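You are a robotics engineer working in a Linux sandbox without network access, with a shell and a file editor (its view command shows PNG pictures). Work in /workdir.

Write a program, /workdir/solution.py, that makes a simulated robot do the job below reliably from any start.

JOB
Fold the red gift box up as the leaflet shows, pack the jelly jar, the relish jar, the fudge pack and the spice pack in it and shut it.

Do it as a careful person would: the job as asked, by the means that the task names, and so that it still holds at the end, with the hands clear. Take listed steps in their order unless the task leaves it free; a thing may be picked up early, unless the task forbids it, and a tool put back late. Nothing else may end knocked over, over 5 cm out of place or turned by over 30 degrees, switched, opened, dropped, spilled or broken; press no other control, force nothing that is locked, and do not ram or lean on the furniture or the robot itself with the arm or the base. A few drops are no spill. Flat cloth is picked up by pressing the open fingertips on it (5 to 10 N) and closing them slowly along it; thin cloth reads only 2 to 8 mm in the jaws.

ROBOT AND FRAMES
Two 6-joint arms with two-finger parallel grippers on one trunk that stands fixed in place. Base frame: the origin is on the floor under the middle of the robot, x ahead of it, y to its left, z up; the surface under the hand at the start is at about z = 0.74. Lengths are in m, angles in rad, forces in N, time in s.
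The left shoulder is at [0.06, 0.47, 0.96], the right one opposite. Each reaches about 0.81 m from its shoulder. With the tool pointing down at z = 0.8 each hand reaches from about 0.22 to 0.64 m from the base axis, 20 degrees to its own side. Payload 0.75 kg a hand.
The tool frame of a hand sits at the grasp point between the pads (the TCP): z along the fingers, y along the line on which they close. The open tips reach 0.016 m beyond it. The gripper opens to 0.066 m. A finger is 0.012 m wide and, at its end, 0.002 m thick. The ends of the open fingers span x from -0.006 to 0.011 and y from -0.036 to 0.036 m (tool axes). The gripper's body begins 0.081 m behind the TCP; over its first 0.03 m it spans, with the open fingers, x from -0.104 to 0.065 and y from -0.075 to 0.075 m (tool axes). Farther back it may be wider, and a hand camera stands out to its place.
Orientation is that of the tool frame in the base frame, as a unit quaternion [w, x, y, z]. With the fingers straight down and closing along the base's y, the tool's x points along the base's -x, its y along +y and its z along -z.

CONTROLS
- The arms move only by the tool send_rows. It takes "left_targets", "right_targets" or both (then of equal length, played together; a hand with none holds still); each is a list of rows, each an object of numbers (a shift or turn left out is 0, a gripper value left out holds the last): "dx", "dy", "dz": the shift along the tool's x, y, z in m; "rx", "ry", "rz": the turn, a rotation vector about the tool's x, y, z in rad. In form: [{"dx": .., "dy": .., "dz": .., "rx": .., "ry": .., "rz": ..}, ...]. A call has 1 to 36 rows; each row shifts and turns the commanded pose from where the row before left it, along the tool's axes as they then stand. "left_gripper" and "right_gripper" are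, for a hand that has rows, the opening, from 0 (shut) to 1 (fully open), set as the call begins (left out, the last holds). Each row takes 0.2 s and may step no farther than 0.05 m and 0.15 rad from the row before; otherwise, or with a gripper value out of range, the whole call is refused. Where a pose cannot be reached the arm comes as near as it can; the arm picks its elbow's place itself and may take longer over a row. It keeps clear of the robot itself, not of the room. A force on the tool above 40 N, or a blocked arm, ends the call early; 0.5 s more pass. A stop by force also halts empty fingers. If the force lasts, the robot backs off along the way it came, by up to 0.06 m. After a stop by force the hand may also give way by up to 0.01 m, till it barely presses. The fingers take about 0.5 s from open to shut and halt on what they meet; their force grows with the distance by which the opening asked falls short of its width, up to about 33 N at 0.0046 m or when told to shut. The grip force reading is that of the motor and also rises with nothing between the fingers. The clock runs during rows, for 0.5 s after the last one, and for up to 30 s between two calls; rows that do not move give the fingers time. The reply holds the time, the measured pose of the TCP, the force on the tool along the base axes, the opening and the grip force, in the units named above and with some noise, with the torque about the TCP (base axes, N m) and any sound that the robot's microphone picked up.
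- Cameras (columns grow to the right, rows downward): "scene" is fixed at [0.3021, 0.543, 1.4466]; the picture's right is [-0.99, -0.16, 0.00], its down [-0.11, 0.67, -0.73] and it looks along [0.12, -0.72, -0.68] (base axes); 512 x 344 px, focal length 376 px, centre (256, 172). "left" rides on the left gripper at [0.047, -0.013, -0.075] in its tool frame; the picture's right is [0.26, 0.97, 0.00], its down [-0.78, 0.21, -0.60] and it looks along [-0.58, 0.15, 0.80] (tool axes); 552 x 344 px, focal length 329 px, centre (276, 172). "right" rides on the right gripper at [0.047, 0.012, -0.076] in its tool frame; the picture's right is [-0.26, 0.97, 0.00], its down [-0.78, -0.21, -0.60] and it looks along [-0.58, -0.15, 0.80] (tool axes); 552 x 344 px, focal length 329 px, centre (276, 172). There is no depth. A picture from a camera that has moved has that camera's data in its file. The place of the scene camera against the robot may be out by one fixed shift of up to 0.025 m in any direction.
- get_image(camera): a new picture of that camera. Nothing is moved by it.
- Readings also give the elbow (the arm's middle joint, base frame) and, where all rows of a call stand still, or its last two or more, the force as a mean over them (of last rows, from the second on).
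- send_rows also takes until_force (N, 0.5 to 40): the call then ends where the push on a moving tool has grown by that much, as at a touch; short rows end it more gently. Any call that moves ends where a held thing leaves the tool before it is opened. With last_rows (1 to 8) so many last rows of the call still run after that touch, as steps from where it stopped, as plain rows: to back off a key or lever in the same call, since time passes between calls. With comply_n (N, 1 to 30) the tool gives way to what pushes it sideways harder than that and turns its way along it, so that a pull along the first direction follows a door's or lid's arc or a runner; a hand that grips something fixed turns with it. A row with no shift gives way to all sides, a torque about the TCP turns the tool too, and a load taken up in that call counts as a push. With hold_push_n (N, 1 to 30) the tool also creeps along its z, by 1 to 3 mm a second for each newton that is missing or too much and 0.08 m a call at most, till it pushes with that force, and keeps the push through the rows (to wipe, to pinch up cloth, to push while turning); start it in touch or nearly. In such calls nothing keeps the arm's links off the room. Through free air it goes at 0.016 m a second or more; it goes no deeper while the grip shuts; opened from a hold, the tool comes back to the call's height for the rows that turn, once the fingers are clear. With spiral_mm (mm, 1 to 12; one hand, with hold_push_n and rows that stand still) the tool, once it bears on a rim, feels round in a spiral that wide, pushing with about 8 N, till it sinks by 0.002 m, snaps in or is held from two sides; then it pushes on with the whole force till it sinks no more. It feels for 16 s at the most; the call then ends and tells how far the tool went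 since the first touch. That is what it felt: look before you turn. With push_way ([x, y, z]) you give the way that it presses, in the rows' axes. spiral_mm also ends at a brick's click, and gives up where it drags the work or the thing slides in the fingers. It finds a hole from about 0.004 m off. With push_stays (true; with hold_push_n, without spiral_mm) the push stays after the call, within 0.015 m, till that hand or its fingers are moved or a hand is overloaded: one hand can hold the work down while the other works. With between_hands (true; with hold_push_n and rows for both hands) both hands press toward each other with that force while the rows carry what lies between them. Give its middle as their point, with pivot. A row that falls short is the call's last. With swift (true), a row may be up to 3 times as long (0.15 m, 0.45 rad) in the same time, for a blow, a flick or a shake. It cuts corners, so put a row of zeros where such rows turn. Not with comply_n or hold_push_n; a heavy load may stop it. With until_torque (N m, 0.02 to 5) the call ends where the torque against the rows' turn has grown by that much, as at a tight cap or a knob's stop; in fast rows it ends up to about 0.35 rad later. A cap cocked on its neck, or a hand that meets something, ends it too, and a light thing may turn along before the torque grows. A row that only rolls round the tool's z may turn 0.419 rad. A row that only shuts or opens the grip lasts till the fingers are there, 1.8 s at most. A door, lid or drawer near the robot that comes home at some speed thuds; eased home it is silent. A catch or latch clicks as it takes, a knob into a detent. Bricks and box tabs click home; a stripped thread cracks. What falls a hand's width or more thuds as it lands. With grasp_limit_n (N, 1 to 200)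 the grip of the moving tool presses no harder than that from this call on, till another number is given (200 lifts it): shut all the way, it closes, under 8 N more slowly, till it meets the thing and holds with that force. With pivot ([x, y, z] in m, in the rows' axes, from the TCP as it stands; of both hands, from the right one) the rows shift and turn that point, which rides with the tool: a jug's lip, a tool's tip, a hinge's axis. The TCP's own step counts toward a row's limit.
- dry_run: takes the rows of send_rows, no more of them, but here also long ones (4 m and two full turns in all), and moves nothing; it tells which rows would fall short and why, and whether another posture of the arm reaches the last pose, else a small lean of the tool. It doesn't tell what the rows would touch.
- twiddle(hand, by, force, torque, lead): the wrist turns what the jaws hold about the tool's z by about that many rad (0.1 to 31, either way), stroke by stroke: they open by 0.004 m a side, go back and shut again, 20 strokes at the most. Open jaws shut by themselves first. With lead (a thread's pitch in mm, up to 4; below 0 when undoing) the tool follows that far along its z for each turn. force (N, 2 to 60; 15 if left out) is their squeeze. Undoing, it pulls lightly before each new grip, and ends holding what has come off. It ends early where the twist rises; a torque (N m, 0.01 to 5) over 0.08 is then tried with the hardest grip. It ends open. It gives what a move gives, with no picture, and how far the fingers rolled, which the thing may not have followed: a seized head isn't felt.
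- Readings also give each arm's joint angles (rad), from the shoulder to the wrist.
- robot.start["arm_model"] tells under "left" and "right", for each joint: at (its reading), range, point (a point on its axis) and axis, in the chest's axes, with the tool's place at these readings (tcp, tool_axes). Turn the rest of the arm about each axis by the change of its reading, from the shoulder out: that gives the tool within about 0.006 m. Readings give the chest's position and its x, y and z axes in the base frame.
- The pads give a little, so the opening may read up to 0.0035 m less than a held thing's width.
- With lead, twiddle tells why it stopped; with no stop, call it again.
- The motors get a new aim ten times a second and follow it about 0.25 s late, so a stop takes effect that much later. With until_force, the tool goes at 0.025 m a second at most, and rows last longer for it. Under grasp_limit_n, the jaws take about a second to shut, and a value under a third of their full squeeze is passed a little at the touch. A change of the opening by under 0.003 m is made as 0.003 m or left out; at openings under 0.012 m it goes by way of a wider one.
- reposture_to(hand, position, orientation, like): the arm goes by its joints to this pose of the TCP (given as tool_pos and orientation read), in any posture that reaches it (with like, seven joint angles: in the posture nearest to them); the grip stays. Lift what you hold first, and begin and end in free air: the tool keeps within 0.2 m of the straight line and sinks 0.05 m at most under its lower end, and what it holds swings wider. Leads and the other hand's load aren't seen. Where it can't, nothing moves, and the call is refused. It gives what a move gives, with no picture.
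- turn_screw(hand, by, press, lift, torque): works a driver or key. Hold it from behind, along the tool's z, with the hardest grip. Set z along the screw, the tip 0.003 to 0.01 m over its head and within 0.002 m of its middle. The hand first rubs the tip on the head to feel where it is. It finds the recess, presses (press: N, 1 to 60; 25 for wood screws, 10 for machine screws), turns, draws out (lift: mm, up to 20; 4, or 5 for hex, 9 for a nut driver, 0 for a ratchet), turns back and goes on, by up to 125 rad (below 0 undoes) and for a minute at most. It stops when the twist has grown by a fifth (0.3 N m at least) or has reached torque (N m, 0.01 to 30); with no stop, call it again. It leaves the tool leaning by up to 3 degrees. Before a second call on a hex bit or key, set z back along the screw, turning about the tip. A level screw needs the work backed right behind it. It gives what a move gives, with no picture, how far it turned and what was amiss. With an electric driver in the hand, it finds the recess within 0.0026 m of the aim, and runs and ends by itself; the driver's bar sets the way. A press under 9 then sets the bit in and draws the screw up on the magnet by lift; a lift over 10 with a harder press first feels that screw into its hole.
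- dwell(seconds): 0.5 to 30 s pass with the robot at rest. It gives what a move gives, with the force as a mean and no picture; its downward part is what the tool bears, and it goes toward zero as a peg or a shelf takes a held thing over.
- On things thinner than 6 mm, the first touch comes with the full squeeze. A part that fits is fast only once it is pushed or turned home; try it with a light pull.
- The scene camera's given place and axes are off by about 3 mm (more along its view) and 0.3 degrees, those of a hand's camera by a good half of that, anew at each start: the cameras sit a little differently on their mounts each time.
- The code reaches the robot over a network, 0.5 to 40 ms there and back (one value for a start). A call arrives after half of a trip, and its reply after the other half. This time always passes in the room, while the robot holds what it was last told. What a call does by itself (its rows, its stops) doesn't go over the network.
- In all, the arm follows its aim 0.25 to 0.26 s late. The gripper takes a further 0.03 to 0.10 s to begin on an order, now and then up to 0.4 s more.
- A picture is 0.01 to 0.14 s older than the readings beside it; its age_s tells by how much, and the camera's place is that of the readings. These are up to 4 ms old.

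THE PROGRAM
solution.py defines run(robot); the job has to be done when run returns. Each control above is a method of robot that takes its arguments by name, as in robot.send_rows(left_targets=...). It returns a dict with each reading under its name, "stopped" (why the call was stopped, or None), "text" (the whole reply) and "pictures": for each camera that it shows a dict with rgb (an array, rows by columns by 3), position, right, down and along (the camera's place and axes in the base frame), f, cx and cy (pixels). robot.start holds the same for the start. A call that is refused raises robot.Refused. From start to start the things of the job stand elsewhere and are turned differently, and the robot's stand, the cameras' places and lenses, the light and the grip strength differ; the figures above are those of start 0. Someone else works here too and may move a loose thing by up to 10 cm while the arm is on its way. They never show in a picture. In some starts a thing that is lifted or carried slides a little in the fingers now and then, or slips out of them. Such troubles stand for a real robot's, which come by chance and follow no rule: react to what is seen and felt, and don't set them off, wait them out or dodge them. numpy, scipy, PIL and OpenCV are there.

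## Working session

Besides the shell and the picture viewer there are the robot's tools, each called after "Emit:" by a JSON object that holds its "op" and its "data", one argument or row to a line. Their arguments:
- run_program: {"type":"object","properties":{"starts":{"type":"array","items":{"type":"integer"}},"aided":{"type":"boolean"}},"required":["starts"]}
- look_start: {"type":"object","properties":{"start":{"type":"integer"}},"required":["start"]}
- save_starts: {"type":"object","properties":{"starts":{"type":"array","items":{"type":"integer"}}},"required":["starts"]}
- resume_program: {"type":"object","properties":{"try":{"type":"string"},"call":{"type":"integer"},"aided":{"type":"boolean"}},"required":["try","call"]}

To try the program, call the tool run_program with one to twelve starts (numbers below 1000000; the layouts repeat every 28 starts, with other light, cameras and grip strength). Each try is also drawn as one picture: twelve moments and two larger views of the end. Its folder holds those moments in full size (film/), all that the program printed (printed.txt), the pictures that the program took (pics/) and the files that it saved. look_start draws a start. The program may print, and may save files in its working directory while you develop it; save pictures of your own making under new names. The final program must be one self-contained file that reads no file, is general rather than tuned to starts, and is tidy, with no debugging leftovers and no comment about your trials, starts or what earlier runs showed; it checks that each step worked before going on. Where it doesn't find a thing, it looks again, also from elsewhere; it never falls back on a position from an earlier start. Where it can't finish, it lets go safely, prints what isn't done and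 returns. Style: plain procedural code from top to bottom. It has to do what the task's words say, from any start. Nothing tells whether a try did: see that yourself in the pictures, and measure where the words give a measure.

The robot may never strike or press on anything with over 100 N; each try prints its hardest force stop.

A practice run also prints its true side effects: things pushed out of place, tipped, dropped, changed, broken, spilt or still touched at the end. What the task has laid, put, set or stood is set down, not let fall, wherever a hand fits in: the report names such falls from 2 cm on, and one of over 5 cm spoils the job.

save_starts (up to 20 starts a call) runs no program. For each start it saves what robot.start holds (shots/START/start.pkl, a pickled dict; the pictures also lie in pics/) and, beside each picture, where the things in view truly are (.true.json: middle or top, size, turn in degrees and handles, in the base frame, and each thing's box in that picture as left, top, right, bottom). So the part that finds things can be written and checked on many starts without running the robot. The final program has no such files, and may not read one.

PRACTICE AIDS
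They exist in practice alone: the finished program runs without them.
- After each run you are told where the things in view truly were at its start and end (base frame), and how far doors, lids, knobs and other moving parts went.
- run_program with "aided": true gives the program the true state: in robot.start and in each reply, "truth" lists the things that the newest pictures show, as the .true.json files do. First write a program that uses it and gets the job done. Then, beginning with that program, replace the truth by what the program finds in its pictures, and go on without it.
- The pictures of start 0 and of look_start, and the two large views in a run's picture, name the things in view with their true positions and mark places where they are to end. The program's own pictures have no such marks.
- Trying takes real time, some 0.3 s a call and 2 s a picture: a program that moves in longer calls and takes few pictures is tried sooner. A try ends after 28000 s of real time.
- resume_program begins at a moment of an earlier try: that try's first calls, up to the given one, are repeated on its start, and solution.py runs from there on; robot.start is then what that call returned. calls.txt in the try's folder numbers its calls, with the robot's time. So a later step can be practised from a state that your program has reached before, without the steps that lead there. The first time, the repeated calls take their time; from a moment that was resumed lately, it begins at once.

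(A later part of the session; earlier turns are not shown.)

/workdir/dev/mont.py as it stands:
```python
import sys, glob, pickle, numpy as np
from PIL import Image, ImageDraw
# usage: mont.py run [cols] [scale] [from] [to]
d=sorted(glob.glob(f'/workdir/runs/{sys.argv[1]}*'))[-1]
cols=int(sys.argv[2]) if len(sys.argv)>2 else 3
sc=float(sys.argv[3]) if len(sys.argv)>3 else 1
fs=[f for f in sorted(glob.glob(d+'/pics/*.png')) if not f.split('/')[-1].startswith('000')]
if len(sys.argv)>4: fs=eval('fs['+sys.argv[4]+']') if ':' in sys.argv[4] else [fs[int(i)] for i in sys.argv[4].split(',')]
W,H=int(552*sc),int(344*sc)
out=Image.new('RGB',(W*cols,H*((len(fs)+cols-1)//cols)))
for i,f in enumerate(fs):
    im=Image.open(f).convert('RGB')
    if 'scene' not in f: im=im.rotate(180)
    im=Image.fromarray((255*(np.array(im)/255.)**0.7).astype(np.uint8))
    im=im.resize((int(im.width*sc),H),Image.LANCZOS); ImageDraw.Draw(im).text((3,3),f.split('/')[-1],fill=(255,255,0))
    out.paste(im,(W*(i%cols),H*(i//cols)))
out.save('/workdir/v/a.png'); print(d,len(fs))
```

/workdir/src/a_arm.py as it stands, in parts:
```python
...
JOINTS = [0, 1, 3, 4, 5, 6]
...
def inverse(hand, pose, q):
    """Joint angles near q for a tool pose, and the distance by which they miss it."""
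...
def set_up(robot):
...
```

```bash
cd /workdir; python3 dev/mont.py 018_start3 3 0.8 "13:"; python3 - <<'E'
import pickle, numpy as np
exec(open('/workdir/src/a_arm.py').read())
np.set_printoptions(precision=1,suppress=True,linewidth=200)
class F: start=pickle.load(open('/workdir/shots/3/start.pkl','rb'))
set_up(F)
for l in pickle.load(open('/workdir/runs/018_start3/moves.pkl','rb')):
    n=l['n']; r=l['r']
    for h,ns in (('left',(26,27,28,29)),('right',(54,55,56,57))):
        if n in ns:
            q=np.array(r[h+'_joint angles']); qc,miss=inverse(h,l['cmd'][h],q)
            print(n,h,q[JOINTS]*1000,(qc-q)[JOINTS]*1000,l['way'][h][JOINTS],np.array(r[h+'_wrist_force']),r[h+'_moment'])
E
```

```text
/workdir/runs/018_start3 8
26 left [ 808.  583. 1740.   93.  637.  639.] [ -3.5  11.9  18.4  -1.1 -14.4   3.1] [-1.  1.  1.  1. -1. -1.] [ 0.3 -0.5  4.2] [0.12, 0.22, 0.05]
27 left [ 808.  607. 1761.   86.  600.  649.] [ -3.5  21.4   1.1   9.8  -4.1 -12.7] [-1.  1.  1.  1. -1. -1.] [-0.9  0.2 12.4] [0.64, 0.3, -0.01]
28 left [ 822.  620. 1735.   86.  611.  667.] [ 43.   13.8 -20.1  20.5 -16.4  -6.9] [ 1.  1. -1.  1. -1.  1.] [-7.9 19.  11. ] [0.63, 0.1, -0.07]
29 left [ 920.  644. 1438.   35.  852.  798.] [-3.8 25.9  1.4  1.2  0.3  5.9] [ 1.  1. -1. -1.  1.  1.] [-6.2  7.3  9.1] [0.01, -0.01, 0.07]
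54 right [1089.  625. 1682. -120.  642. 2719.] [  2.9  15.9  -0.6  17.5  -0.4 -10.4] [ 1.  1.  1. -1. -1.  1.] [0.3 0.1 3.5] [-0.21, 0.02, 0.04]
55 right [1089.  656. 1679.  -98.  621. 2709.] [ 2.2 17.8  3.6 -5.9 -4.8  3.7] [ 0.8  1.   0.6 -0.5 -1.   1. ] [-2.3 -4.3 11.7] [-0.38, 0.54, 0.0]
56 right [1068.  663. 1663.  -93.  621. 2672.] [-56.3  14.  -14.1 -25.8  -5.4  17.2] [-1.  1. -1. -1. -1. -1.] [-14.8 -11.    6.9] [0.29, 0.23, 0.06]
57 right [ 998.  606. 1545.  -52.  796. 2580.] [-0.2 10.5 -9.4 -8.6  6.4  2.5] [-1.  1. -1.  1.  1. -1.] [ -7.6 -11.8   1.3] [0.28, -0.24, 0.07]
```

View /workdir/v/a.png

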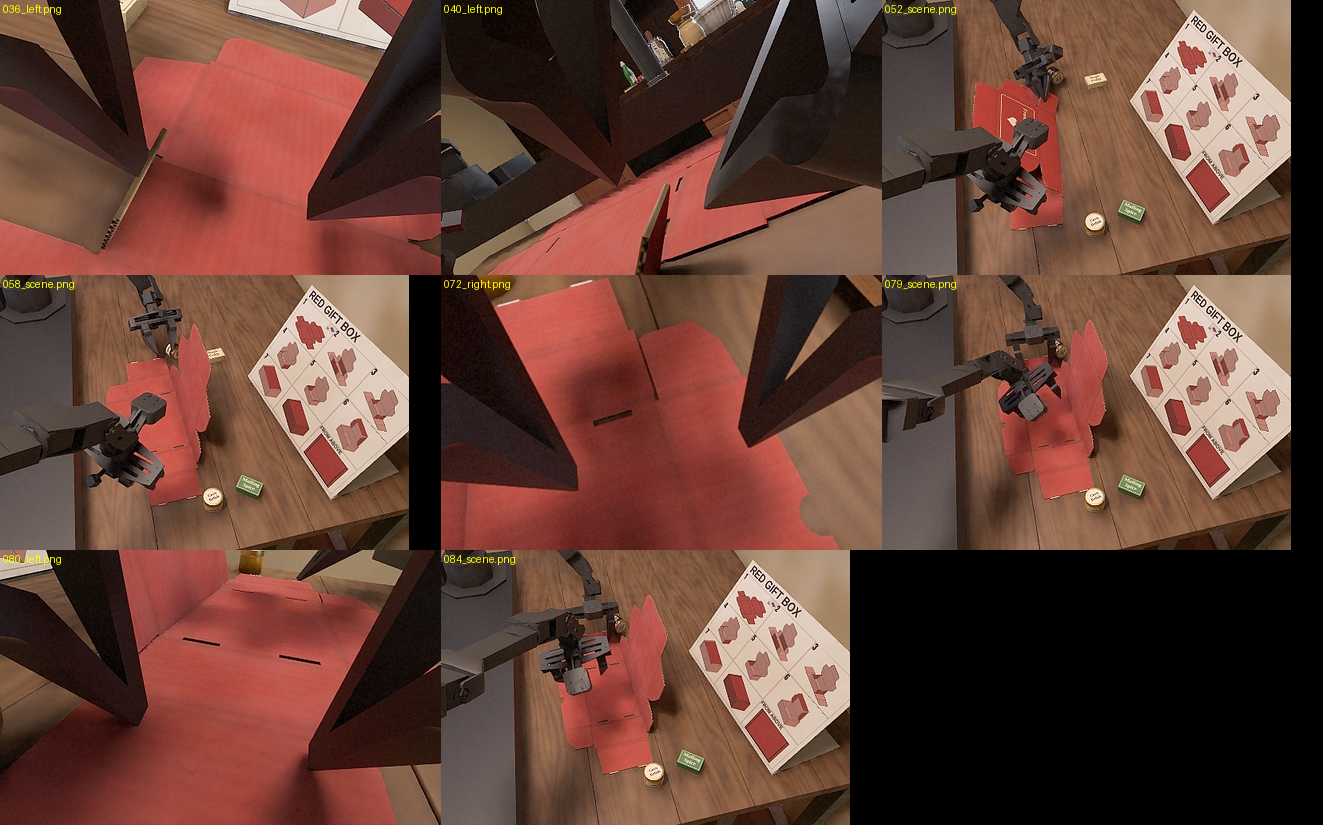

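```bash
cd /workdir; ls; ls src dev runs | head -80; wc -l src/*.py dev/*.py
```

```text
dev
pics
runs
shots
solution.py
src
start0
v
dev:
cal1.py
cal2.py
cal3.py
cal4.py
cal5.py
design.py
e10.py
e2.py
e3.py
e4.py
e5.py
e6.py
e7.py
e8.py
e9.py
exp.py
geo.py
kin.py
lay.py
mk.py
mk.sh
mock.py
model.py
mont.py
rect.py
top.py
vis.py

runs:
003_start0
004_start0
005_start16
006_start16
007_start16
008_start16
009_start0
010_start0
011_start0
012_start0
012_start26
012_start8
013_start0
014_start0
015_start26
015_start3
016_start26
017_start26
017_start3
018_start26
018_start3

src:
a_arm.py
b_see.py
d_fold.py
z_dev.py
  253 src/a_arm.py
  254 src/b_see.py
  175 src/d_fold.py
   69 src/z_dev.py
   45 dev/cal1.py
   20 dev/cal2.py
   48 dev/cal3.py
   55 dev/cal4.py
    6 dev/cal5.py
   49 dev/design.py
    9 dev/e10.py
   19 dev/e2.py
   19 dev/e3.py
   24 dev/e4.py
   27 dev/e5.py
   25 dev/e6.py
   26 dev/e7.py
   21 dev/e8.py
   10 dev/e9.py
  100 dev/exp.py
   53 dev/geo.py
   40 dev/kin.py
   18 dev/lay.py
    8 dev/mk.py
   47 dev/mock.py
   21 dev/model.py
   17 dev/mont.py
   37 dev/rect.py
   13 dev/top.py
   86 dev/vis.py
 1594 total
```

```bash
cd /workdir; cat src/a_arm.py
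```

```text
"""Folds the roll-end gift box, packs two jars and two packs in it and shuts it.

Box frame: the origin is under the middle of the floor, u points to the lid, v to the left, z up.
Moves for one hand are written with w, the distance toward that hand's own side, so they serve both.
"""
import cv2
import numpy as np
from scipy.spatial.transform import Rotation

HANDS = ('left', 'right')
SIDE = {'left': 1, 'right': -1}
OTHER = {'left': 'right', 'right': 'left'}
TABLE = 0.74
JOINTS = [0, 1, 3, 4, 5, 6]
FRICTION_LAG = np.array([2.8, 12, 0, 6, 2.8, 3, 3.3]) / 1000
STIFFNESS = np.array([70, 315, 300, 60, 115, 30])
FULL_GAP = 0.066
TIP = np.array([0.0038, 0, 0.016])

arm = {'left': {}, 'right': {}}
box = {'origin': None, 'axes': None, 'angles': {}}


class Stuck(Exception):
    """A step could not be done."""


# ---------------------------------------------------------------- geometry

def turn(vector):
    return cv2.Rodrigues(np.asarray(vector, float))[0]


def turn_between(R0, R1):
    return Rotation.from_matrix(R0.T @ R1).as_rotvec()


def unit(vector):
    return np.asarray(vector, float) / np.linalg.norm(vector)


def axes_from(z, y):
    z = unit(z)
    y = unit(y - z * np.dot(y, z))
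    return np.column_stack([np.cross(y, z), y, z])


def yawed(degrees):
    return turn([0, 0, np.radians(degrees)])


def sin(degrees):
    return np.sin(np.radians(degrees))


def cos(degrees):
    return np.cos(np.radians(degrees))


def lean(hand, ahead, inward, yaw=0):
    """Tool axes: pointing down and so many degrees ahead and inward, the hand's back yawed inward."""
    side = SIDE[hand]
    return axes_from([sin(ahead) / cos(ahead), -side * sin(inward) / cos(inward), -1], yawed(-side * yaw)[:, 1])


def at_tip(point, R, finger=0.0):
    """Tool pose that puts the fingertip lying `finger` along the tool's y at a point."""
    return np.asarray(point, float) - R @ (TIP + [0, finger, 0]), R


def in_box(hand, point, R, finger=0.0):
    """Like at_tip, for (u, w, z) and axes in the box frame; finger > 0 is the one on the hand's own side."""
    side = SIDE[hand]
    return at_tip(box['origin'] + box['axes'] @ (np.array(point) * [1, side, 1]), box['axes'] @ R, side * finger)


# ---------------------------------------------------------------- arms

def forward(hand, q):
    """Tool position and axes, and a point and the direction of each joint's axis."""
    model = arm[hand]['model']
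    R, shift, points, axes = np.eye(3), arm[hand]['chest'], [], []
    for j in JOINTS:
        axis, point = unit(model['axis'][j]), np.array(model['point'][j])
        points.append(R @ point + shift)
        axes.append(R @ axis)
        step = turn(axis * (q[j] - model['at'][j]))
        R, shift = R @ step, shift + R @ (point - step @ point)
    return R @ model['tcp'] + shift, R @ arm[hand]['tool_axes'], np.array(points), np.array(axes)


def inverse(hand, pose, q):
    """Joint angles near q for a tool pose, and the distance by which they miss it."""
    q = np.array(q, float)
    low, high = np.array(arm[hand]['model']['range']).T
    for _ in range(60):
        p, R, points, axes = forward(hand, q)
        miss = np.r_[pose[0] - p, 0.2 * R @ turn_between(R, pose[1])]
        if np.linalg.norm(miss) < 2e-5:
            break
        J = np.hstack([np.cross(axes, p - points), 0.2 * axes]).T
        step = J.T @ np.linalg.solve(J @ J.T + 1e-5 * np.eye(6), miss)
        q[JOINTS] += step * min(1, 0.3 / np.abs(step).max())
        q = np.clip(q, low + 0.03 * (high > low), high - 0.03 * (high > low))
    return q, np.linalg.norm(miss)


def posture(hand, pose):
    """Joint angles for a pose with the elbow up and the wrist bent down; None if there are none."""
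    for roll in (0.0, 1.8, -1.8):
        q, miss = inverse(hand, pose, [0.7, 0.4, 0, 1.3, 0, 1.2, roll])
        if miss < 0.001 and q[5] > 0 and abs(q[4]) < 2.3:
            return q
    return None


def read_pose(hand):
    reading = arm[hand]['reading']
    return np.array(reading['tool_pos']), Rotation.from_quat(np.roll(reading['orientation'], -1)).as_matrix()


def true_pose(hand):
    """The read pose, corrected by the joint offsets found with the hand's camera."""
    q = np.array(arm[hand]['reading']['joint angles'])
    p, R = forward(hand, q + arm[hand]['offsets'])[:2]
    return read_pose(hand)[0] + p - forward(hand, q)[0], R


def tip_in_box(hand, finger=0.0):
    p, R = true_pose(hand)
    side = SIDE[hand]
    return box['axes'].T @ (p + R @ (TIP + [0, side * finger, 0]) - box['origin']) * [1, side, 1]


def gap(hand):
    return arm[hand]['reading']['finger_gap']


def take_readings(reply):
    for hand in HANDS:
        for name in ('tool_pos', 'orientation', 'joint angles', 'finger_gap', 'wrist_force'):
            if f'{hand}_{name}' in reply:
                arm[hand]['reading'][name] = reply[f'{hand}_{name}']


def anchor(hand):
    """Takes the hand's next rows from where it is read to be; for a hand that touches nothing."""
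    state = arm[hand]
    q = inverse(hand, read_pose(hand), state['reading']['joint angles'])[0]
    state.update(q=q + state['offsets'], aim=q + state['offsets'], push=np.zeros(3),
                 command=forward(hand, q + FRICTION_LAG * state['way'])[:2])


def restart_from_reading(hand):
    arm[hand].update(way=np.zeros(7), goal=true_pose(hand))
    anchor(hand)


def set_up(robot):
    for hand in HANDS:
        model = robot.start['arm_model'][hand]
        arm[hand].update(model=model, chest=np.array(robot.start['chest position']), reading={}, offsets=np.zeros(7),
                         tool_axes=Rotation.from_matrix(np.array(model['tool_axes']).T).as_matrix(), mount=np.zeros(6))
    take_readings(robot.start)
    for hand in HANDS:
        restart_from_reading(hand)


def line(start, end, step=0.035):
    rotation = turn_between(start[1], end[1])
    count = int(np.ceil(max(np.linalg.norm(end[0] - start[0]) / step, np.linalg.norm(rotation) / 0.12, 1)))
    return [(start[0] + (end[0] - start[0]) * s, start[1] @ turn(rotation * s)) for s in np.arange(1, count + 1) / count]


def through(hand, poses, step=0.035, start=None):
    """Rows of poses along straight lines through the given ones."""
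    rows = [start or arm[hand]['goal']]
    for pose in poses:
        rows += line(rows[-1], pose, step)
    return rows[1:]


def swing(hand, pose, start=None):
    """Rows of poses along a straight line, the wrist turning the way that its joints allow."""
    start = start or arm[hand]['goal']
    q0, q1 = inverse(hand, start, arm[hand]['q'])[0], posture(hand, pose)
    if q1 is None:
        raise Stuck(f'the {hand} hand cannot reach {np.round(pose[0], 2)}')
    shares = np.linspace(0, 1, 61)
    fine = [(start[0] + (pose[0] - start[0]) * s, forward(hand, q0 + (q1 - q0) * s)[1]) for s in shares]
    cost = np.cumsum([0] + [max(np.linalg.norm(b[0] - a[0]) / 0.04, np.linalg.norm(turn_between(a[1], b[1])) / 0.12, 1e-6)
                            for a, b in zip(fine, fine[1:])])
    marks = np.interp(np.linspace(0, cost[-1], int(np.ceil(cost[-1])) + 1)[1:-1], cost, shares)
    return [(start[0] + (pose[0] - start[0]) * s, forward(hand, q0 + (q1 - q0) * s)[1]) for s in marks] + [pose]


def rows_for(hand, poses, pushes):
    """Rows for true poses: the joint offsets are taken out, and the joints' friction and give under the push are led."""
    state, rows = arm[hand], []
    for pose, push in zip(poses, pushes):
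        q = inverse(hand, pose, state['q'])[0]
        points, axes = forward(hand, q)[2:]
        aim = q.copy()
        aim[JOINTS] += np.cross(axes, pose[0] + pose[1] @ TIP - points) @ push / STIFFNESS
        state['way'] = np.clip(state['way'] + (aim - state['aim']) / 0.0015, -1, 1)
        p0, R0 = state['command']
        p, R = forward(hand, aim - state['offsets'] + FRICTION_LAG * state['way'])[:2]
        shift, rotation = R0.T @ (p - p0), turn_between(R0, R)
        share = min(1, 0.0495 / (np.linalg.norm(shift) + 1e-9), 0.149 / (np.linalg.norm(rotation) + 1e-9))
        rows.append(dict(zip(('dx', 'dy', 'dz', 'rx', 'ry', 'rz'), (share * np.r_[shift, rotation]).tolist())))
        state.update(q=q, aim=aim, goal=pose, push=push, command=(p0 + R0 @ shift * share, R0 @ turn(rotation * share)))
    return rows


def drive(robot, paths, gaps=None, pushes=None, **options):
    """Plays rows of poses for one hand or both, with the given finger gaps. True unless it was stopped.
    A hand's push is the force that it is to exert: one for each row, or one that it takes up over the first three."""
    count = max(len(poses) for poses in paths.values())
    forces = {}
    for hand in paths:
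        push, held = np.array((pushes or {}).get(hand, (0, 0, 0)), float), arm[hand]['push']
        forces[hand] = list(push) if push.ndim == 2 else [held + (push - held) * share for share in np.linspace(0, 1, min(count, 3) + 1)[1:]]
    for first in range(0, count, 36):
        call, part = dict(options), slice(first, min(count, first + 36))
        for hand, poses in paths.items():
            call[hand + '_targets'] = rows_for(hand, (poses + poses[-1:] * count)[part], (forces[hand] + forces[hand][-1:] * count)[part])
            if gaps and hand in gaps and first == 0:
                call[hand + '_gripper'] = float(np.clip(gaps[hand] / FULL_GAP, 0, 1))
        reply = robot.send_rows(**call)
        take_readings(reply)
        if reply['stopped'] or 'reach' in reply['text']:
            for hand in paths:
                restart_from_reading(hand)
            if reply['stopped']:
                return False
    return True


def move(robot, hand, poses, opening=None, step=0.035, push=(0, 0, 0), **options):
    return drive(robot, {hand: through(hand, poses, step)}, None if opening is None else {hand: opening}, {hand: push}, **options)


def shifted(pose, shift):
    return pose[0] + shift, pose[1]


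def raised(pose, height):
    return shifted(pose, [0, 0, height])


def wait(robot, seconds):
    take_readings(robot.dwell(seconds=seconds))
```

```bash
cd /workdir; cat src/d_fold.py; cat dev/e10.py; cat src/z_dev.py; cat dev/mk.py
```

```text
# ---------------------------------------------------------------- basic moves

FLAT_PLACE, WORK_PLACE = np.array([0.28, 0.0, TABLE]), np.array([0.40, 0.0, TABLE])
DOWN = np.array([0, 0, -1.0])


def travel(robot, poses, gaps=None, height=0.10):
    """Takes one hand or both up, across and down to their poses, touching nothing."""
    paths = {}
    for hand, pose in poses.items():
        goal = arm[hand]['goal']
        up, above = (raised(end, max(0, TABLE + height - end[0][2])) for end in (goal, pose))
        paths[hand] = line(goal, up) + swing(hand, above, up) + line(above, pose, 0.025) + [pose]
    done = drive(robot, paths, gaps)
    for hand in poses:
        anchor(hand)
    return done


def press(robot, poses, gaps=None, height=0.10, force=16):
    """Sets the fingertips of one hand or both on the card and presses down."""
    travel(robot, {hand: raised(pose, 0.01) for hand, pose in poses.items()}, gaps, height)
    paths = {hand: line(raised(pose, 0.01), pose, 0.005) + [pose] * 3 for hand, pose in poses.items()}
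    drive(robot, paths, None, {hand: [DOWN * force * share for share in (0, 0, 0.4, 0.8, 1)] for hand in poses})
    for _ in range(3):
        lacks = {hand: force + 5 - arm[hand]['reading']['wrist_force'][2] for hand in poses}
        paths = {hand: [arm[hand]['goal']] * 3 for hand in poses if abs(lacks[hand]) > 6}
        if not paths:
            break
        drive(robot, paths, None, {hand: arm[hand]['push'] + DOWN * 0.7 * lacks[hand] for hand in paths})


def from_shoulder(hand, point):
    """Tool axes that lean away from the hand's shoulder, the more the farther off the point is."""
    away = (point - forward(hand, arm[hand]['q'])[2][1]) * [1, 1, 0]
    tilt = np.interp(np.linalg.norm(away), [0.42, 0.7], [5, 33])
    return turn(np.cross(unit(away), [0, 0, np.radians(tilt)])) @ axes_from(DOWN, np.cross([0, 0, 1], away))


def rest_pose(hand):
    return np.array([0.30, SIDE[hand] * 0.27, 0.92]), lean(hand, 5, 5, 45)


def on_card(hand, u, w):
    """The pose with the shut fingertips on the card at a point of the box frame."""
    point = box['origin'] + box['axes'] @ [u, SIDE[hand] * w, CARD]
    return at_tip(point, from_shoulder(hand, point))


def on_side_flap(hand, w=0.185):
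    """The pose with both open fingertips on the hand's flat side flap."""
    return in_box(hand, (0.0, w, CARD), lean(hand, 0, 22, 90))


def drag(robot, place, rigid):
    """Slides the box square to a place under the pressed fingertips of both hands."""
    start = box['origin'], box['axes']
    count = int(np.ceil(max(np.linalg.norm(place - start[0]) / 0.012, np.linalg.norm(turn_between(start[1], np.eye(3))) / 0.05, 3)))
    paths, pushes = {}, {}
    for hand in HANDS:
        p, R = arm[hand]['goal']
        tip, paths[hand] = p + R @ TIP, []
        for share in np.arange(1, count + 1) / count:
            spin = turn(share * turn_between(start[1], np.eye(3)))
            point = start[0] + (place - start[0]) * share + spin @ (tip - start[0])
            paths[hand].append(at_tip(point, spin @ R if rigid else from_shoulder(hand, point)))
        pushes[hand] = arm[hand]['push'] + 5 * (point - tip) / max(np.linalg.norm(point - tip), 0.02)
    drive(robot, paths, None, pushes)
    for hand in HANDS: say('    dragged', hand)
    drive(robot, {hand: rows[-1:] * 2 + line(rows[-1], raised(rows[-1], 0.02), 0.01) for hand, rows in paths.items()})
    box.update(origin=place, axes=np.eye(3))


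def arc(hinge, way, radius, angle):
    """A point of a flap that lay flat from its hinge in a direction (u, w), now folded up by an angle."""
    return np.array([*(np.array(hinge) + np.array(way) * radius * cos(angle)), CARD / 2 + radius * sin(angle)])


def box_way(hand, vector):
    return box['axes'] @ (np.array(vector) * [1, SIDE[hand], 1])


def prise(robot, hand, hinge, way, length, R, finger, angle, force=10):
    """Lifts a flat flap by pressing a fingertip against its edge. The fingertip ends under the flap."""
    def tip(radius, a):
        return in_box(hand, arc(hinge, way, radius, a) - [0, 0, CARD / 2], R, finger)

    def inward(a):
        return box_way(hand, arc(hinge, way, 0, a) - arc(hinge, way, 1, a))
    travel(robot, {hand: raised(tip(length + 0.007, 0), 0.012)}, {hand: FULL_GAP}, 0.07)
    say('  hover', hand, finger)
    move(robot, hand, [tip(length + 0.007, 0)] * 2, step=0.004, push=DOWN * 4)
    say('  down', hand, finger)
    holder, weight = OTHER[hand], arm[OTHER[hand]]['push']
    drive(robot, {hand: through(hand, [tip(length, 0)] * 3, 0.003), holder: [arm[holder]['goal']]}, None,
          {hand: DOWN * 3 + force * inward(0), holder: weight - 0.6 * force * inward(0)})
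    say('  butt', hand, finger)
    angles = np.arange(angle, 3, -6.5)[::-1]
    pushes = [np.interp(a, [15, 50, 70], [force, 4, 0]) * inward(a) for a in angles]
    drive(robot, {hand: [tip(length - np.interp(a, [50, 85], [0, 0.008]), a) for a in angles], holder: [arm[holder]['goal']]}, None,
          {hand: pushes, holder: [weight - 0.6 * push * [1, 1, 0] for push in pushes]})
    snap(robot, hand)
    say('  up', hand, finger)


# ---------------------------------------------------------------- folding

def ear_grip(hand, wall, ear, inset=0.022, ahead=0.0):
    """The pose that holds the hand's back ear with the creases at these angles and the box so far ahead."""
    side, name = SIDE[hand], hand + ' back ear'
    R, shift = placements(box['origin'] + [ahead, 0, 0], box['axes'], {'back': wall, name: ear})[name][:2]
    return at_tip(R @ [0.105, side * (0.095 + inset), CARD / 2] + shift, R @ axes_from([-sin(33), -side * cos(33), 0], [0, 0, side]))


def raise_back(robot, hand, over, seconds):
    """Folds the back wall up, using its ear as a handle."""
    other = OTHER[hand]
    press(robot, {other: in_box(other, (0.085, 0.085, CARD), lean(other, 10, 20))}, {other: 0}, force=20)
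    cheat()
    prise(robot, hand, (0.09, 0.095), (0, 1), 0.0595, lean(hand, 4, 10), 0.033, 100)
    move(robot, hand, [in_box(hand, arc((0.09, 0.095), (0, 1), r, a), lean(hand, 4, 10), 0.033) for r, a in ((0.06, 70), (0.085, 55))])
    before = ear_grip(hand, 0, 48, 0.075)
    drive(robot, {hand: swing(hand, raised(before, 0.03)) + line(raised(before, 0.03), before, 0.015)}, {hand: 0.034})
    anchor(hand)
    snap(robot, hand)
    cheat()
    say('  before', hand)
    move(robot, hand, [ear_grip(hand, 0, 48, 0.035)], step=0.012)
    move(robot, hand, [ear_grip(hand, 0, 48, 0.03), ear_grip(hand, 0, 48)], 0.016, step=0.005)
    say('  at ear', hand)
    move(robot, hand, [arm[hand]['goal']] * 3, 0)
    say('  pinched', hand)
    travel(robot, {other: rest_pose(other)})
    walls, ears, aheads = [0, 30, 60, 90, 120, 150], [48, 43, 28, 6, -16, -33], [0, 0, 0.01, 0.04, 0.08, 0.08]
    for a, b in ((0, 30), (30, 60), (60, 90), (90, 120), (120, over)):
        moving(lambda s: {'back': a + (b - a) * s})
        move(robot, hand, [raised(ear_grip(hand, t, np.interp(t, walls, ears), ahead=np.interp(t, walls, aheads)), 0.002) for t in np.linspace(a, b, 6)[1:]])
        say('  fold %s' % b, hand)
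    snap(robot, 'scene')
    box['origin'] = box['origin'] + [0.08, 0, 0]
    wait(robot, seconds)
    say('  held', hand)
    moving(lambda s: {'back': over + (88 - over) * s})
    move(robot, hand, [raised(ear_grip(hand, t, np.interp(t, walls, ears)), 0.002) for t in np.linspace(over, 88, 10)[1:]])
    box['angles'] = {'back': 88}
    say('  return', hand)
    mark('upright')
    grip = arm[hand]['goal']
    move(robot, hand, [grip, grip, shifted(grip, -0.06 * grip[1][:, 2])], 0.04)
    say('  let go', hand)


def raise_front(robot, hand, over, seconds):
    other = OTHER[hand]
    press(robot, {other: in_box(other, (-0.015, 0.025, CARD), lean(other, 3, 30, 175))}, {other: 0}, height=0.13, force=20)
    cheat()
    hinge, way, R = (-0.064, 0.035), (-1, 0), lean(hand, 8, 8, -90)
    prise(robot, hand, hinge, way, 0.065, R, 0.033, 65)
    box['angles']['front'] = 60
    move(robot, other, [raised(arm[other]['goal'], 0.015), shifted(arm[other]['goal'], [0, SIDE[other] * 0.1, 0.04])])
    press(robot, {other: on_side_flap(other)}, {other: FULL_GAP}, height=0.13)
    cheat()
    poses = []
    for a in np.arange(over, 64, -7)[::-1]:
        s = np.clip((a - 65) / 75, 0, 1)
        poses.append(in_box(hand, arc((-0.064, 0.035 - 0.02 * s), way, np.interp(a, [65, 90], [0.06, 0.053]), a), lean(hand, 8 + 22 * s, 8 - 5 * s, -90 + 12 * s), 0.033))
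    moving(lambda s: dict(box['angles'], front=65 + (over - 65) * s))
    move(robot, hand, poses)
    say('  over', hand, 0.033)
    snap(robot, 'scene', other)
    wait(robot, seconds)
    box['angles']['front'] = 88
    move(robot, hand, poses[::-2] + [raised(poses[0], 0.05)])
    say('  let go', hand)
def experiment(robot):
    dev_survey(robot); snap(robot, 'scene'); mark('survey')
    fold(robot)
def fold(robot):
    over, secs = {0: (140, 30), 1: (150, 15)}[int(box['origin'][0] < 0.298)]
    press(robot, {h: on_card(h, 0.11, 0.095) for h in HANDS}, dict.fromkeys(HANDS, 0), force=14); cheat(); drag(robot, FLAT_PLACE, False); cheat(); mark('dragged')
    raise_back(robot, 'left', over, secs); snap(robot, 'scene'); mark('back')
    cheat(); press(robot, {h: on_side_flap(h) for h in HANDS}, dict.fromkeys(HANDS, FULL_GAP), force=14); cheat(); drag(robot, WORK_PLACE, True); cheat(); mark('work')
    raise_front(robot, 'right', over, secs); snap(robot, 'scene'); mark('front')

# ================= development wrapper
import pickle, base64, time, copy
np.set_printoptions(precision=4, suppress=True, linewidth=200)
TRUTH, DEV = {}, dict(calls=0, clock=0, seen=[], log=[], moves=[], verbose=False, marks={})
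SHORT = {'red gift box': 'floor', 'front wall': 'front', 'back wall': 'back', 'tuck flap': 'tuck'}
def short(n):
    n = n.replace('red gift box ', ''); n = SHORT.get(n, n)
    return n.replace('outer wall', 'outer').replace('inner wall', 'inner').replace('wall top', 'top').replace('lid wing', 'wing')
def note(r):
    t = r.get('truth') or []
    if isinstance(t, dict): t = t['things']
    for x in t: TRUTH[short(x['name'])] = x
    DEV['seen'] = [short(x['name']) for x in t]
    DEV['clock'] = r.get('clock', DEV['clock'])
class Spy:
    def __init__(self, robot):
        self.robot = robot; self.start = robot.start; self.Refused = robot.Refused; note(robot.start)
    def __getattr__(self, name):
        def call(**k):
            r = getattr(self.robot, name)(**k); DEV['calls'] += 1; note(r)
            if name == 'get_image':
                DEV['log'].append(dict(n=DEV['calls'], cam=k['camera'], pic=r['pictures'][k['camera']], arm=copy.deepcopy(arm), box=copy.deepcopy(box), truth=copy.deepcopy(TRUTH), seen=list(DEV['seen'])))
            else:
                DEV['moves'].append(dict(n=DEV['calls'], r={a: b for a, b in r.items() if a not in ('pictures', 'truth', 'text')}, cmd={h: copy.deepcopy(arm[h]['command']) for h in HANDS}, goal={h: copy.deepcopy(arm[h]['goal']) for h in HANDS}, way={h: arm[h]['way'].copy() for h in HANDS}, off={h: arm[h]['offsets'].copy() for h in HANDS}))
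                extra = [l for l in r['text'].split('\n') if not l.startswith(('left_', 'right_', 'chest', 'clock', 'left joints', 'right joints', 'stops so far'))]
                if extra and name != 'dwell': print('   ! call', DEV['calls'], str(extra)[:170])
            return r
        return call
def state():
    b = TRUTH.get('floor')
    s = ' '.join('%s=%.0f%s' % (''.join(w[0] for w in n.split()) if ' ' in n else n, TRUTH[n]['now'], '' if n in DEV['seen'] else '?') for n in PANELS if n in TRUTH and abs(TRUTH[n].get('now', 0)) > 1.5)
    return s + (' | %.0f %.0f %.0f y%.0f t%s%s' % (*np.array(b['centre']) * 1000, b['yaw'] + 90, b['tilt'], '' if 'floor' in DEV['seen'] else '?') if b else '')
def say(label, hand=None, finger=0.0):
    print('%d %.0fs' % (DEV['calls'], DEV['clock']), label, *([np.round(tip_in_box(hand, finger) * 1000, 1), 'g%.1f' % (gap(hand) * 1000), np.round(arm[hand]['reading']['wrist_force'])] if hand else []), state())
def truth_box():
    b = TRUTH['floor']; yaw = (b['yaw'] + 180) % 180 - 90
    return np.array([*b['centre'][:2], TABLE]), yawed(yaw)
def cheat():
    o, B = truth_box(); d, turned = DEV['bias']
    box.update(origin=o + d, axes=turned @ B, angles={n: TRUTH[n].get('now', 0) for n in PANELS if n in TRUTH})
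def mark(name):
    DEV['marks'][name] = dict(calls=DEV['calls'], arm=copy.deepcopy(arm), box=copy.deepcopy(box), truth=copy.deepcopy(TRUTH), bias=DEV.get('bias'), more=copy.deepcopy(globals().get('items')))
    say('== ' + name)
def restore(blob):
    m = pickle.loads(base64.b64decode(blob)); arm.update(m['arm']); box.update(m['box']); DEV.update(calls=m['calls'], bias=m['bias'])
    for k, v in m['truth'].items(): TRUTH.setdefault(k, v)
    if m['more']: items.update(m['more'])
def moving(f): pass
def snap(robot, *cams):
    for c in cams: robot.get_image(camera=c)
def dev_survey(robot):
    set_up(robot); t = time.process_time()
    views, shares = survey(robot); o, B = truth_box()
    DEV['bias'] = box['origin'] - o, box['axes'] @ B.T
    print('cal', np.round(shares, 2), 'bias', np.round(DEV['bias'][0] * 1000, 1), np.degrees(turn_between(B, box['axes'])[2]).round(2), 'cpu %.1f' % (time.process_time() - t))
    for h in HANDS: print('   ', np.round(arm[h]['offsets'][JOINTS] * 1000), np.round(arm[h]['mount'] * 1000, 1))
    return views
def run(robot):
    robot = Spy(robot)
    try:
        if RESUME: restore(RESUME)
        experiment(robot)
    except Stuck as e:
        print('STUCK', e)
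    finally:
        pickle.dump(DEV['marks'], open('marks.pkl', 'wb')); pickle.dump(DEV['moves'], open('moves.pkl', 'wb'))
        for l in DEV['log']: l['pic'] = dict(l['pic'], rgb=cv2.imencode('.png', l['pic']['rgb'])[1])
        pickle.dump(DEV['log'], open('log.pkl', 'wb'))
import sys, glob, pickle, base64
# mk.py experiment.py [run mark]
src=''.join(open(f).read() for f in sorted(glob.glob('/workdir/src/*.py')))+'\n'+open('/workdir/dev/'+sys.argv[1]).read()
blob=None
if len(sys.argv)>2:
    d=sorted(glob.glob(f'/workdir/runs/{sys.argv[2]}*'))[0]; m=pickle.load(open(d+'/marks.pkl','rb'))[sys.argv[3]]
    blob=base64.b64encode(pickle.dumps(m)).decode(); print('resume',d,m['calls'])
open('/workdir/solution.py','w').write(src+'\nRESUME = %r\nFROM = %r\n'%(blob,sys.argv[3] if blob else None))
```

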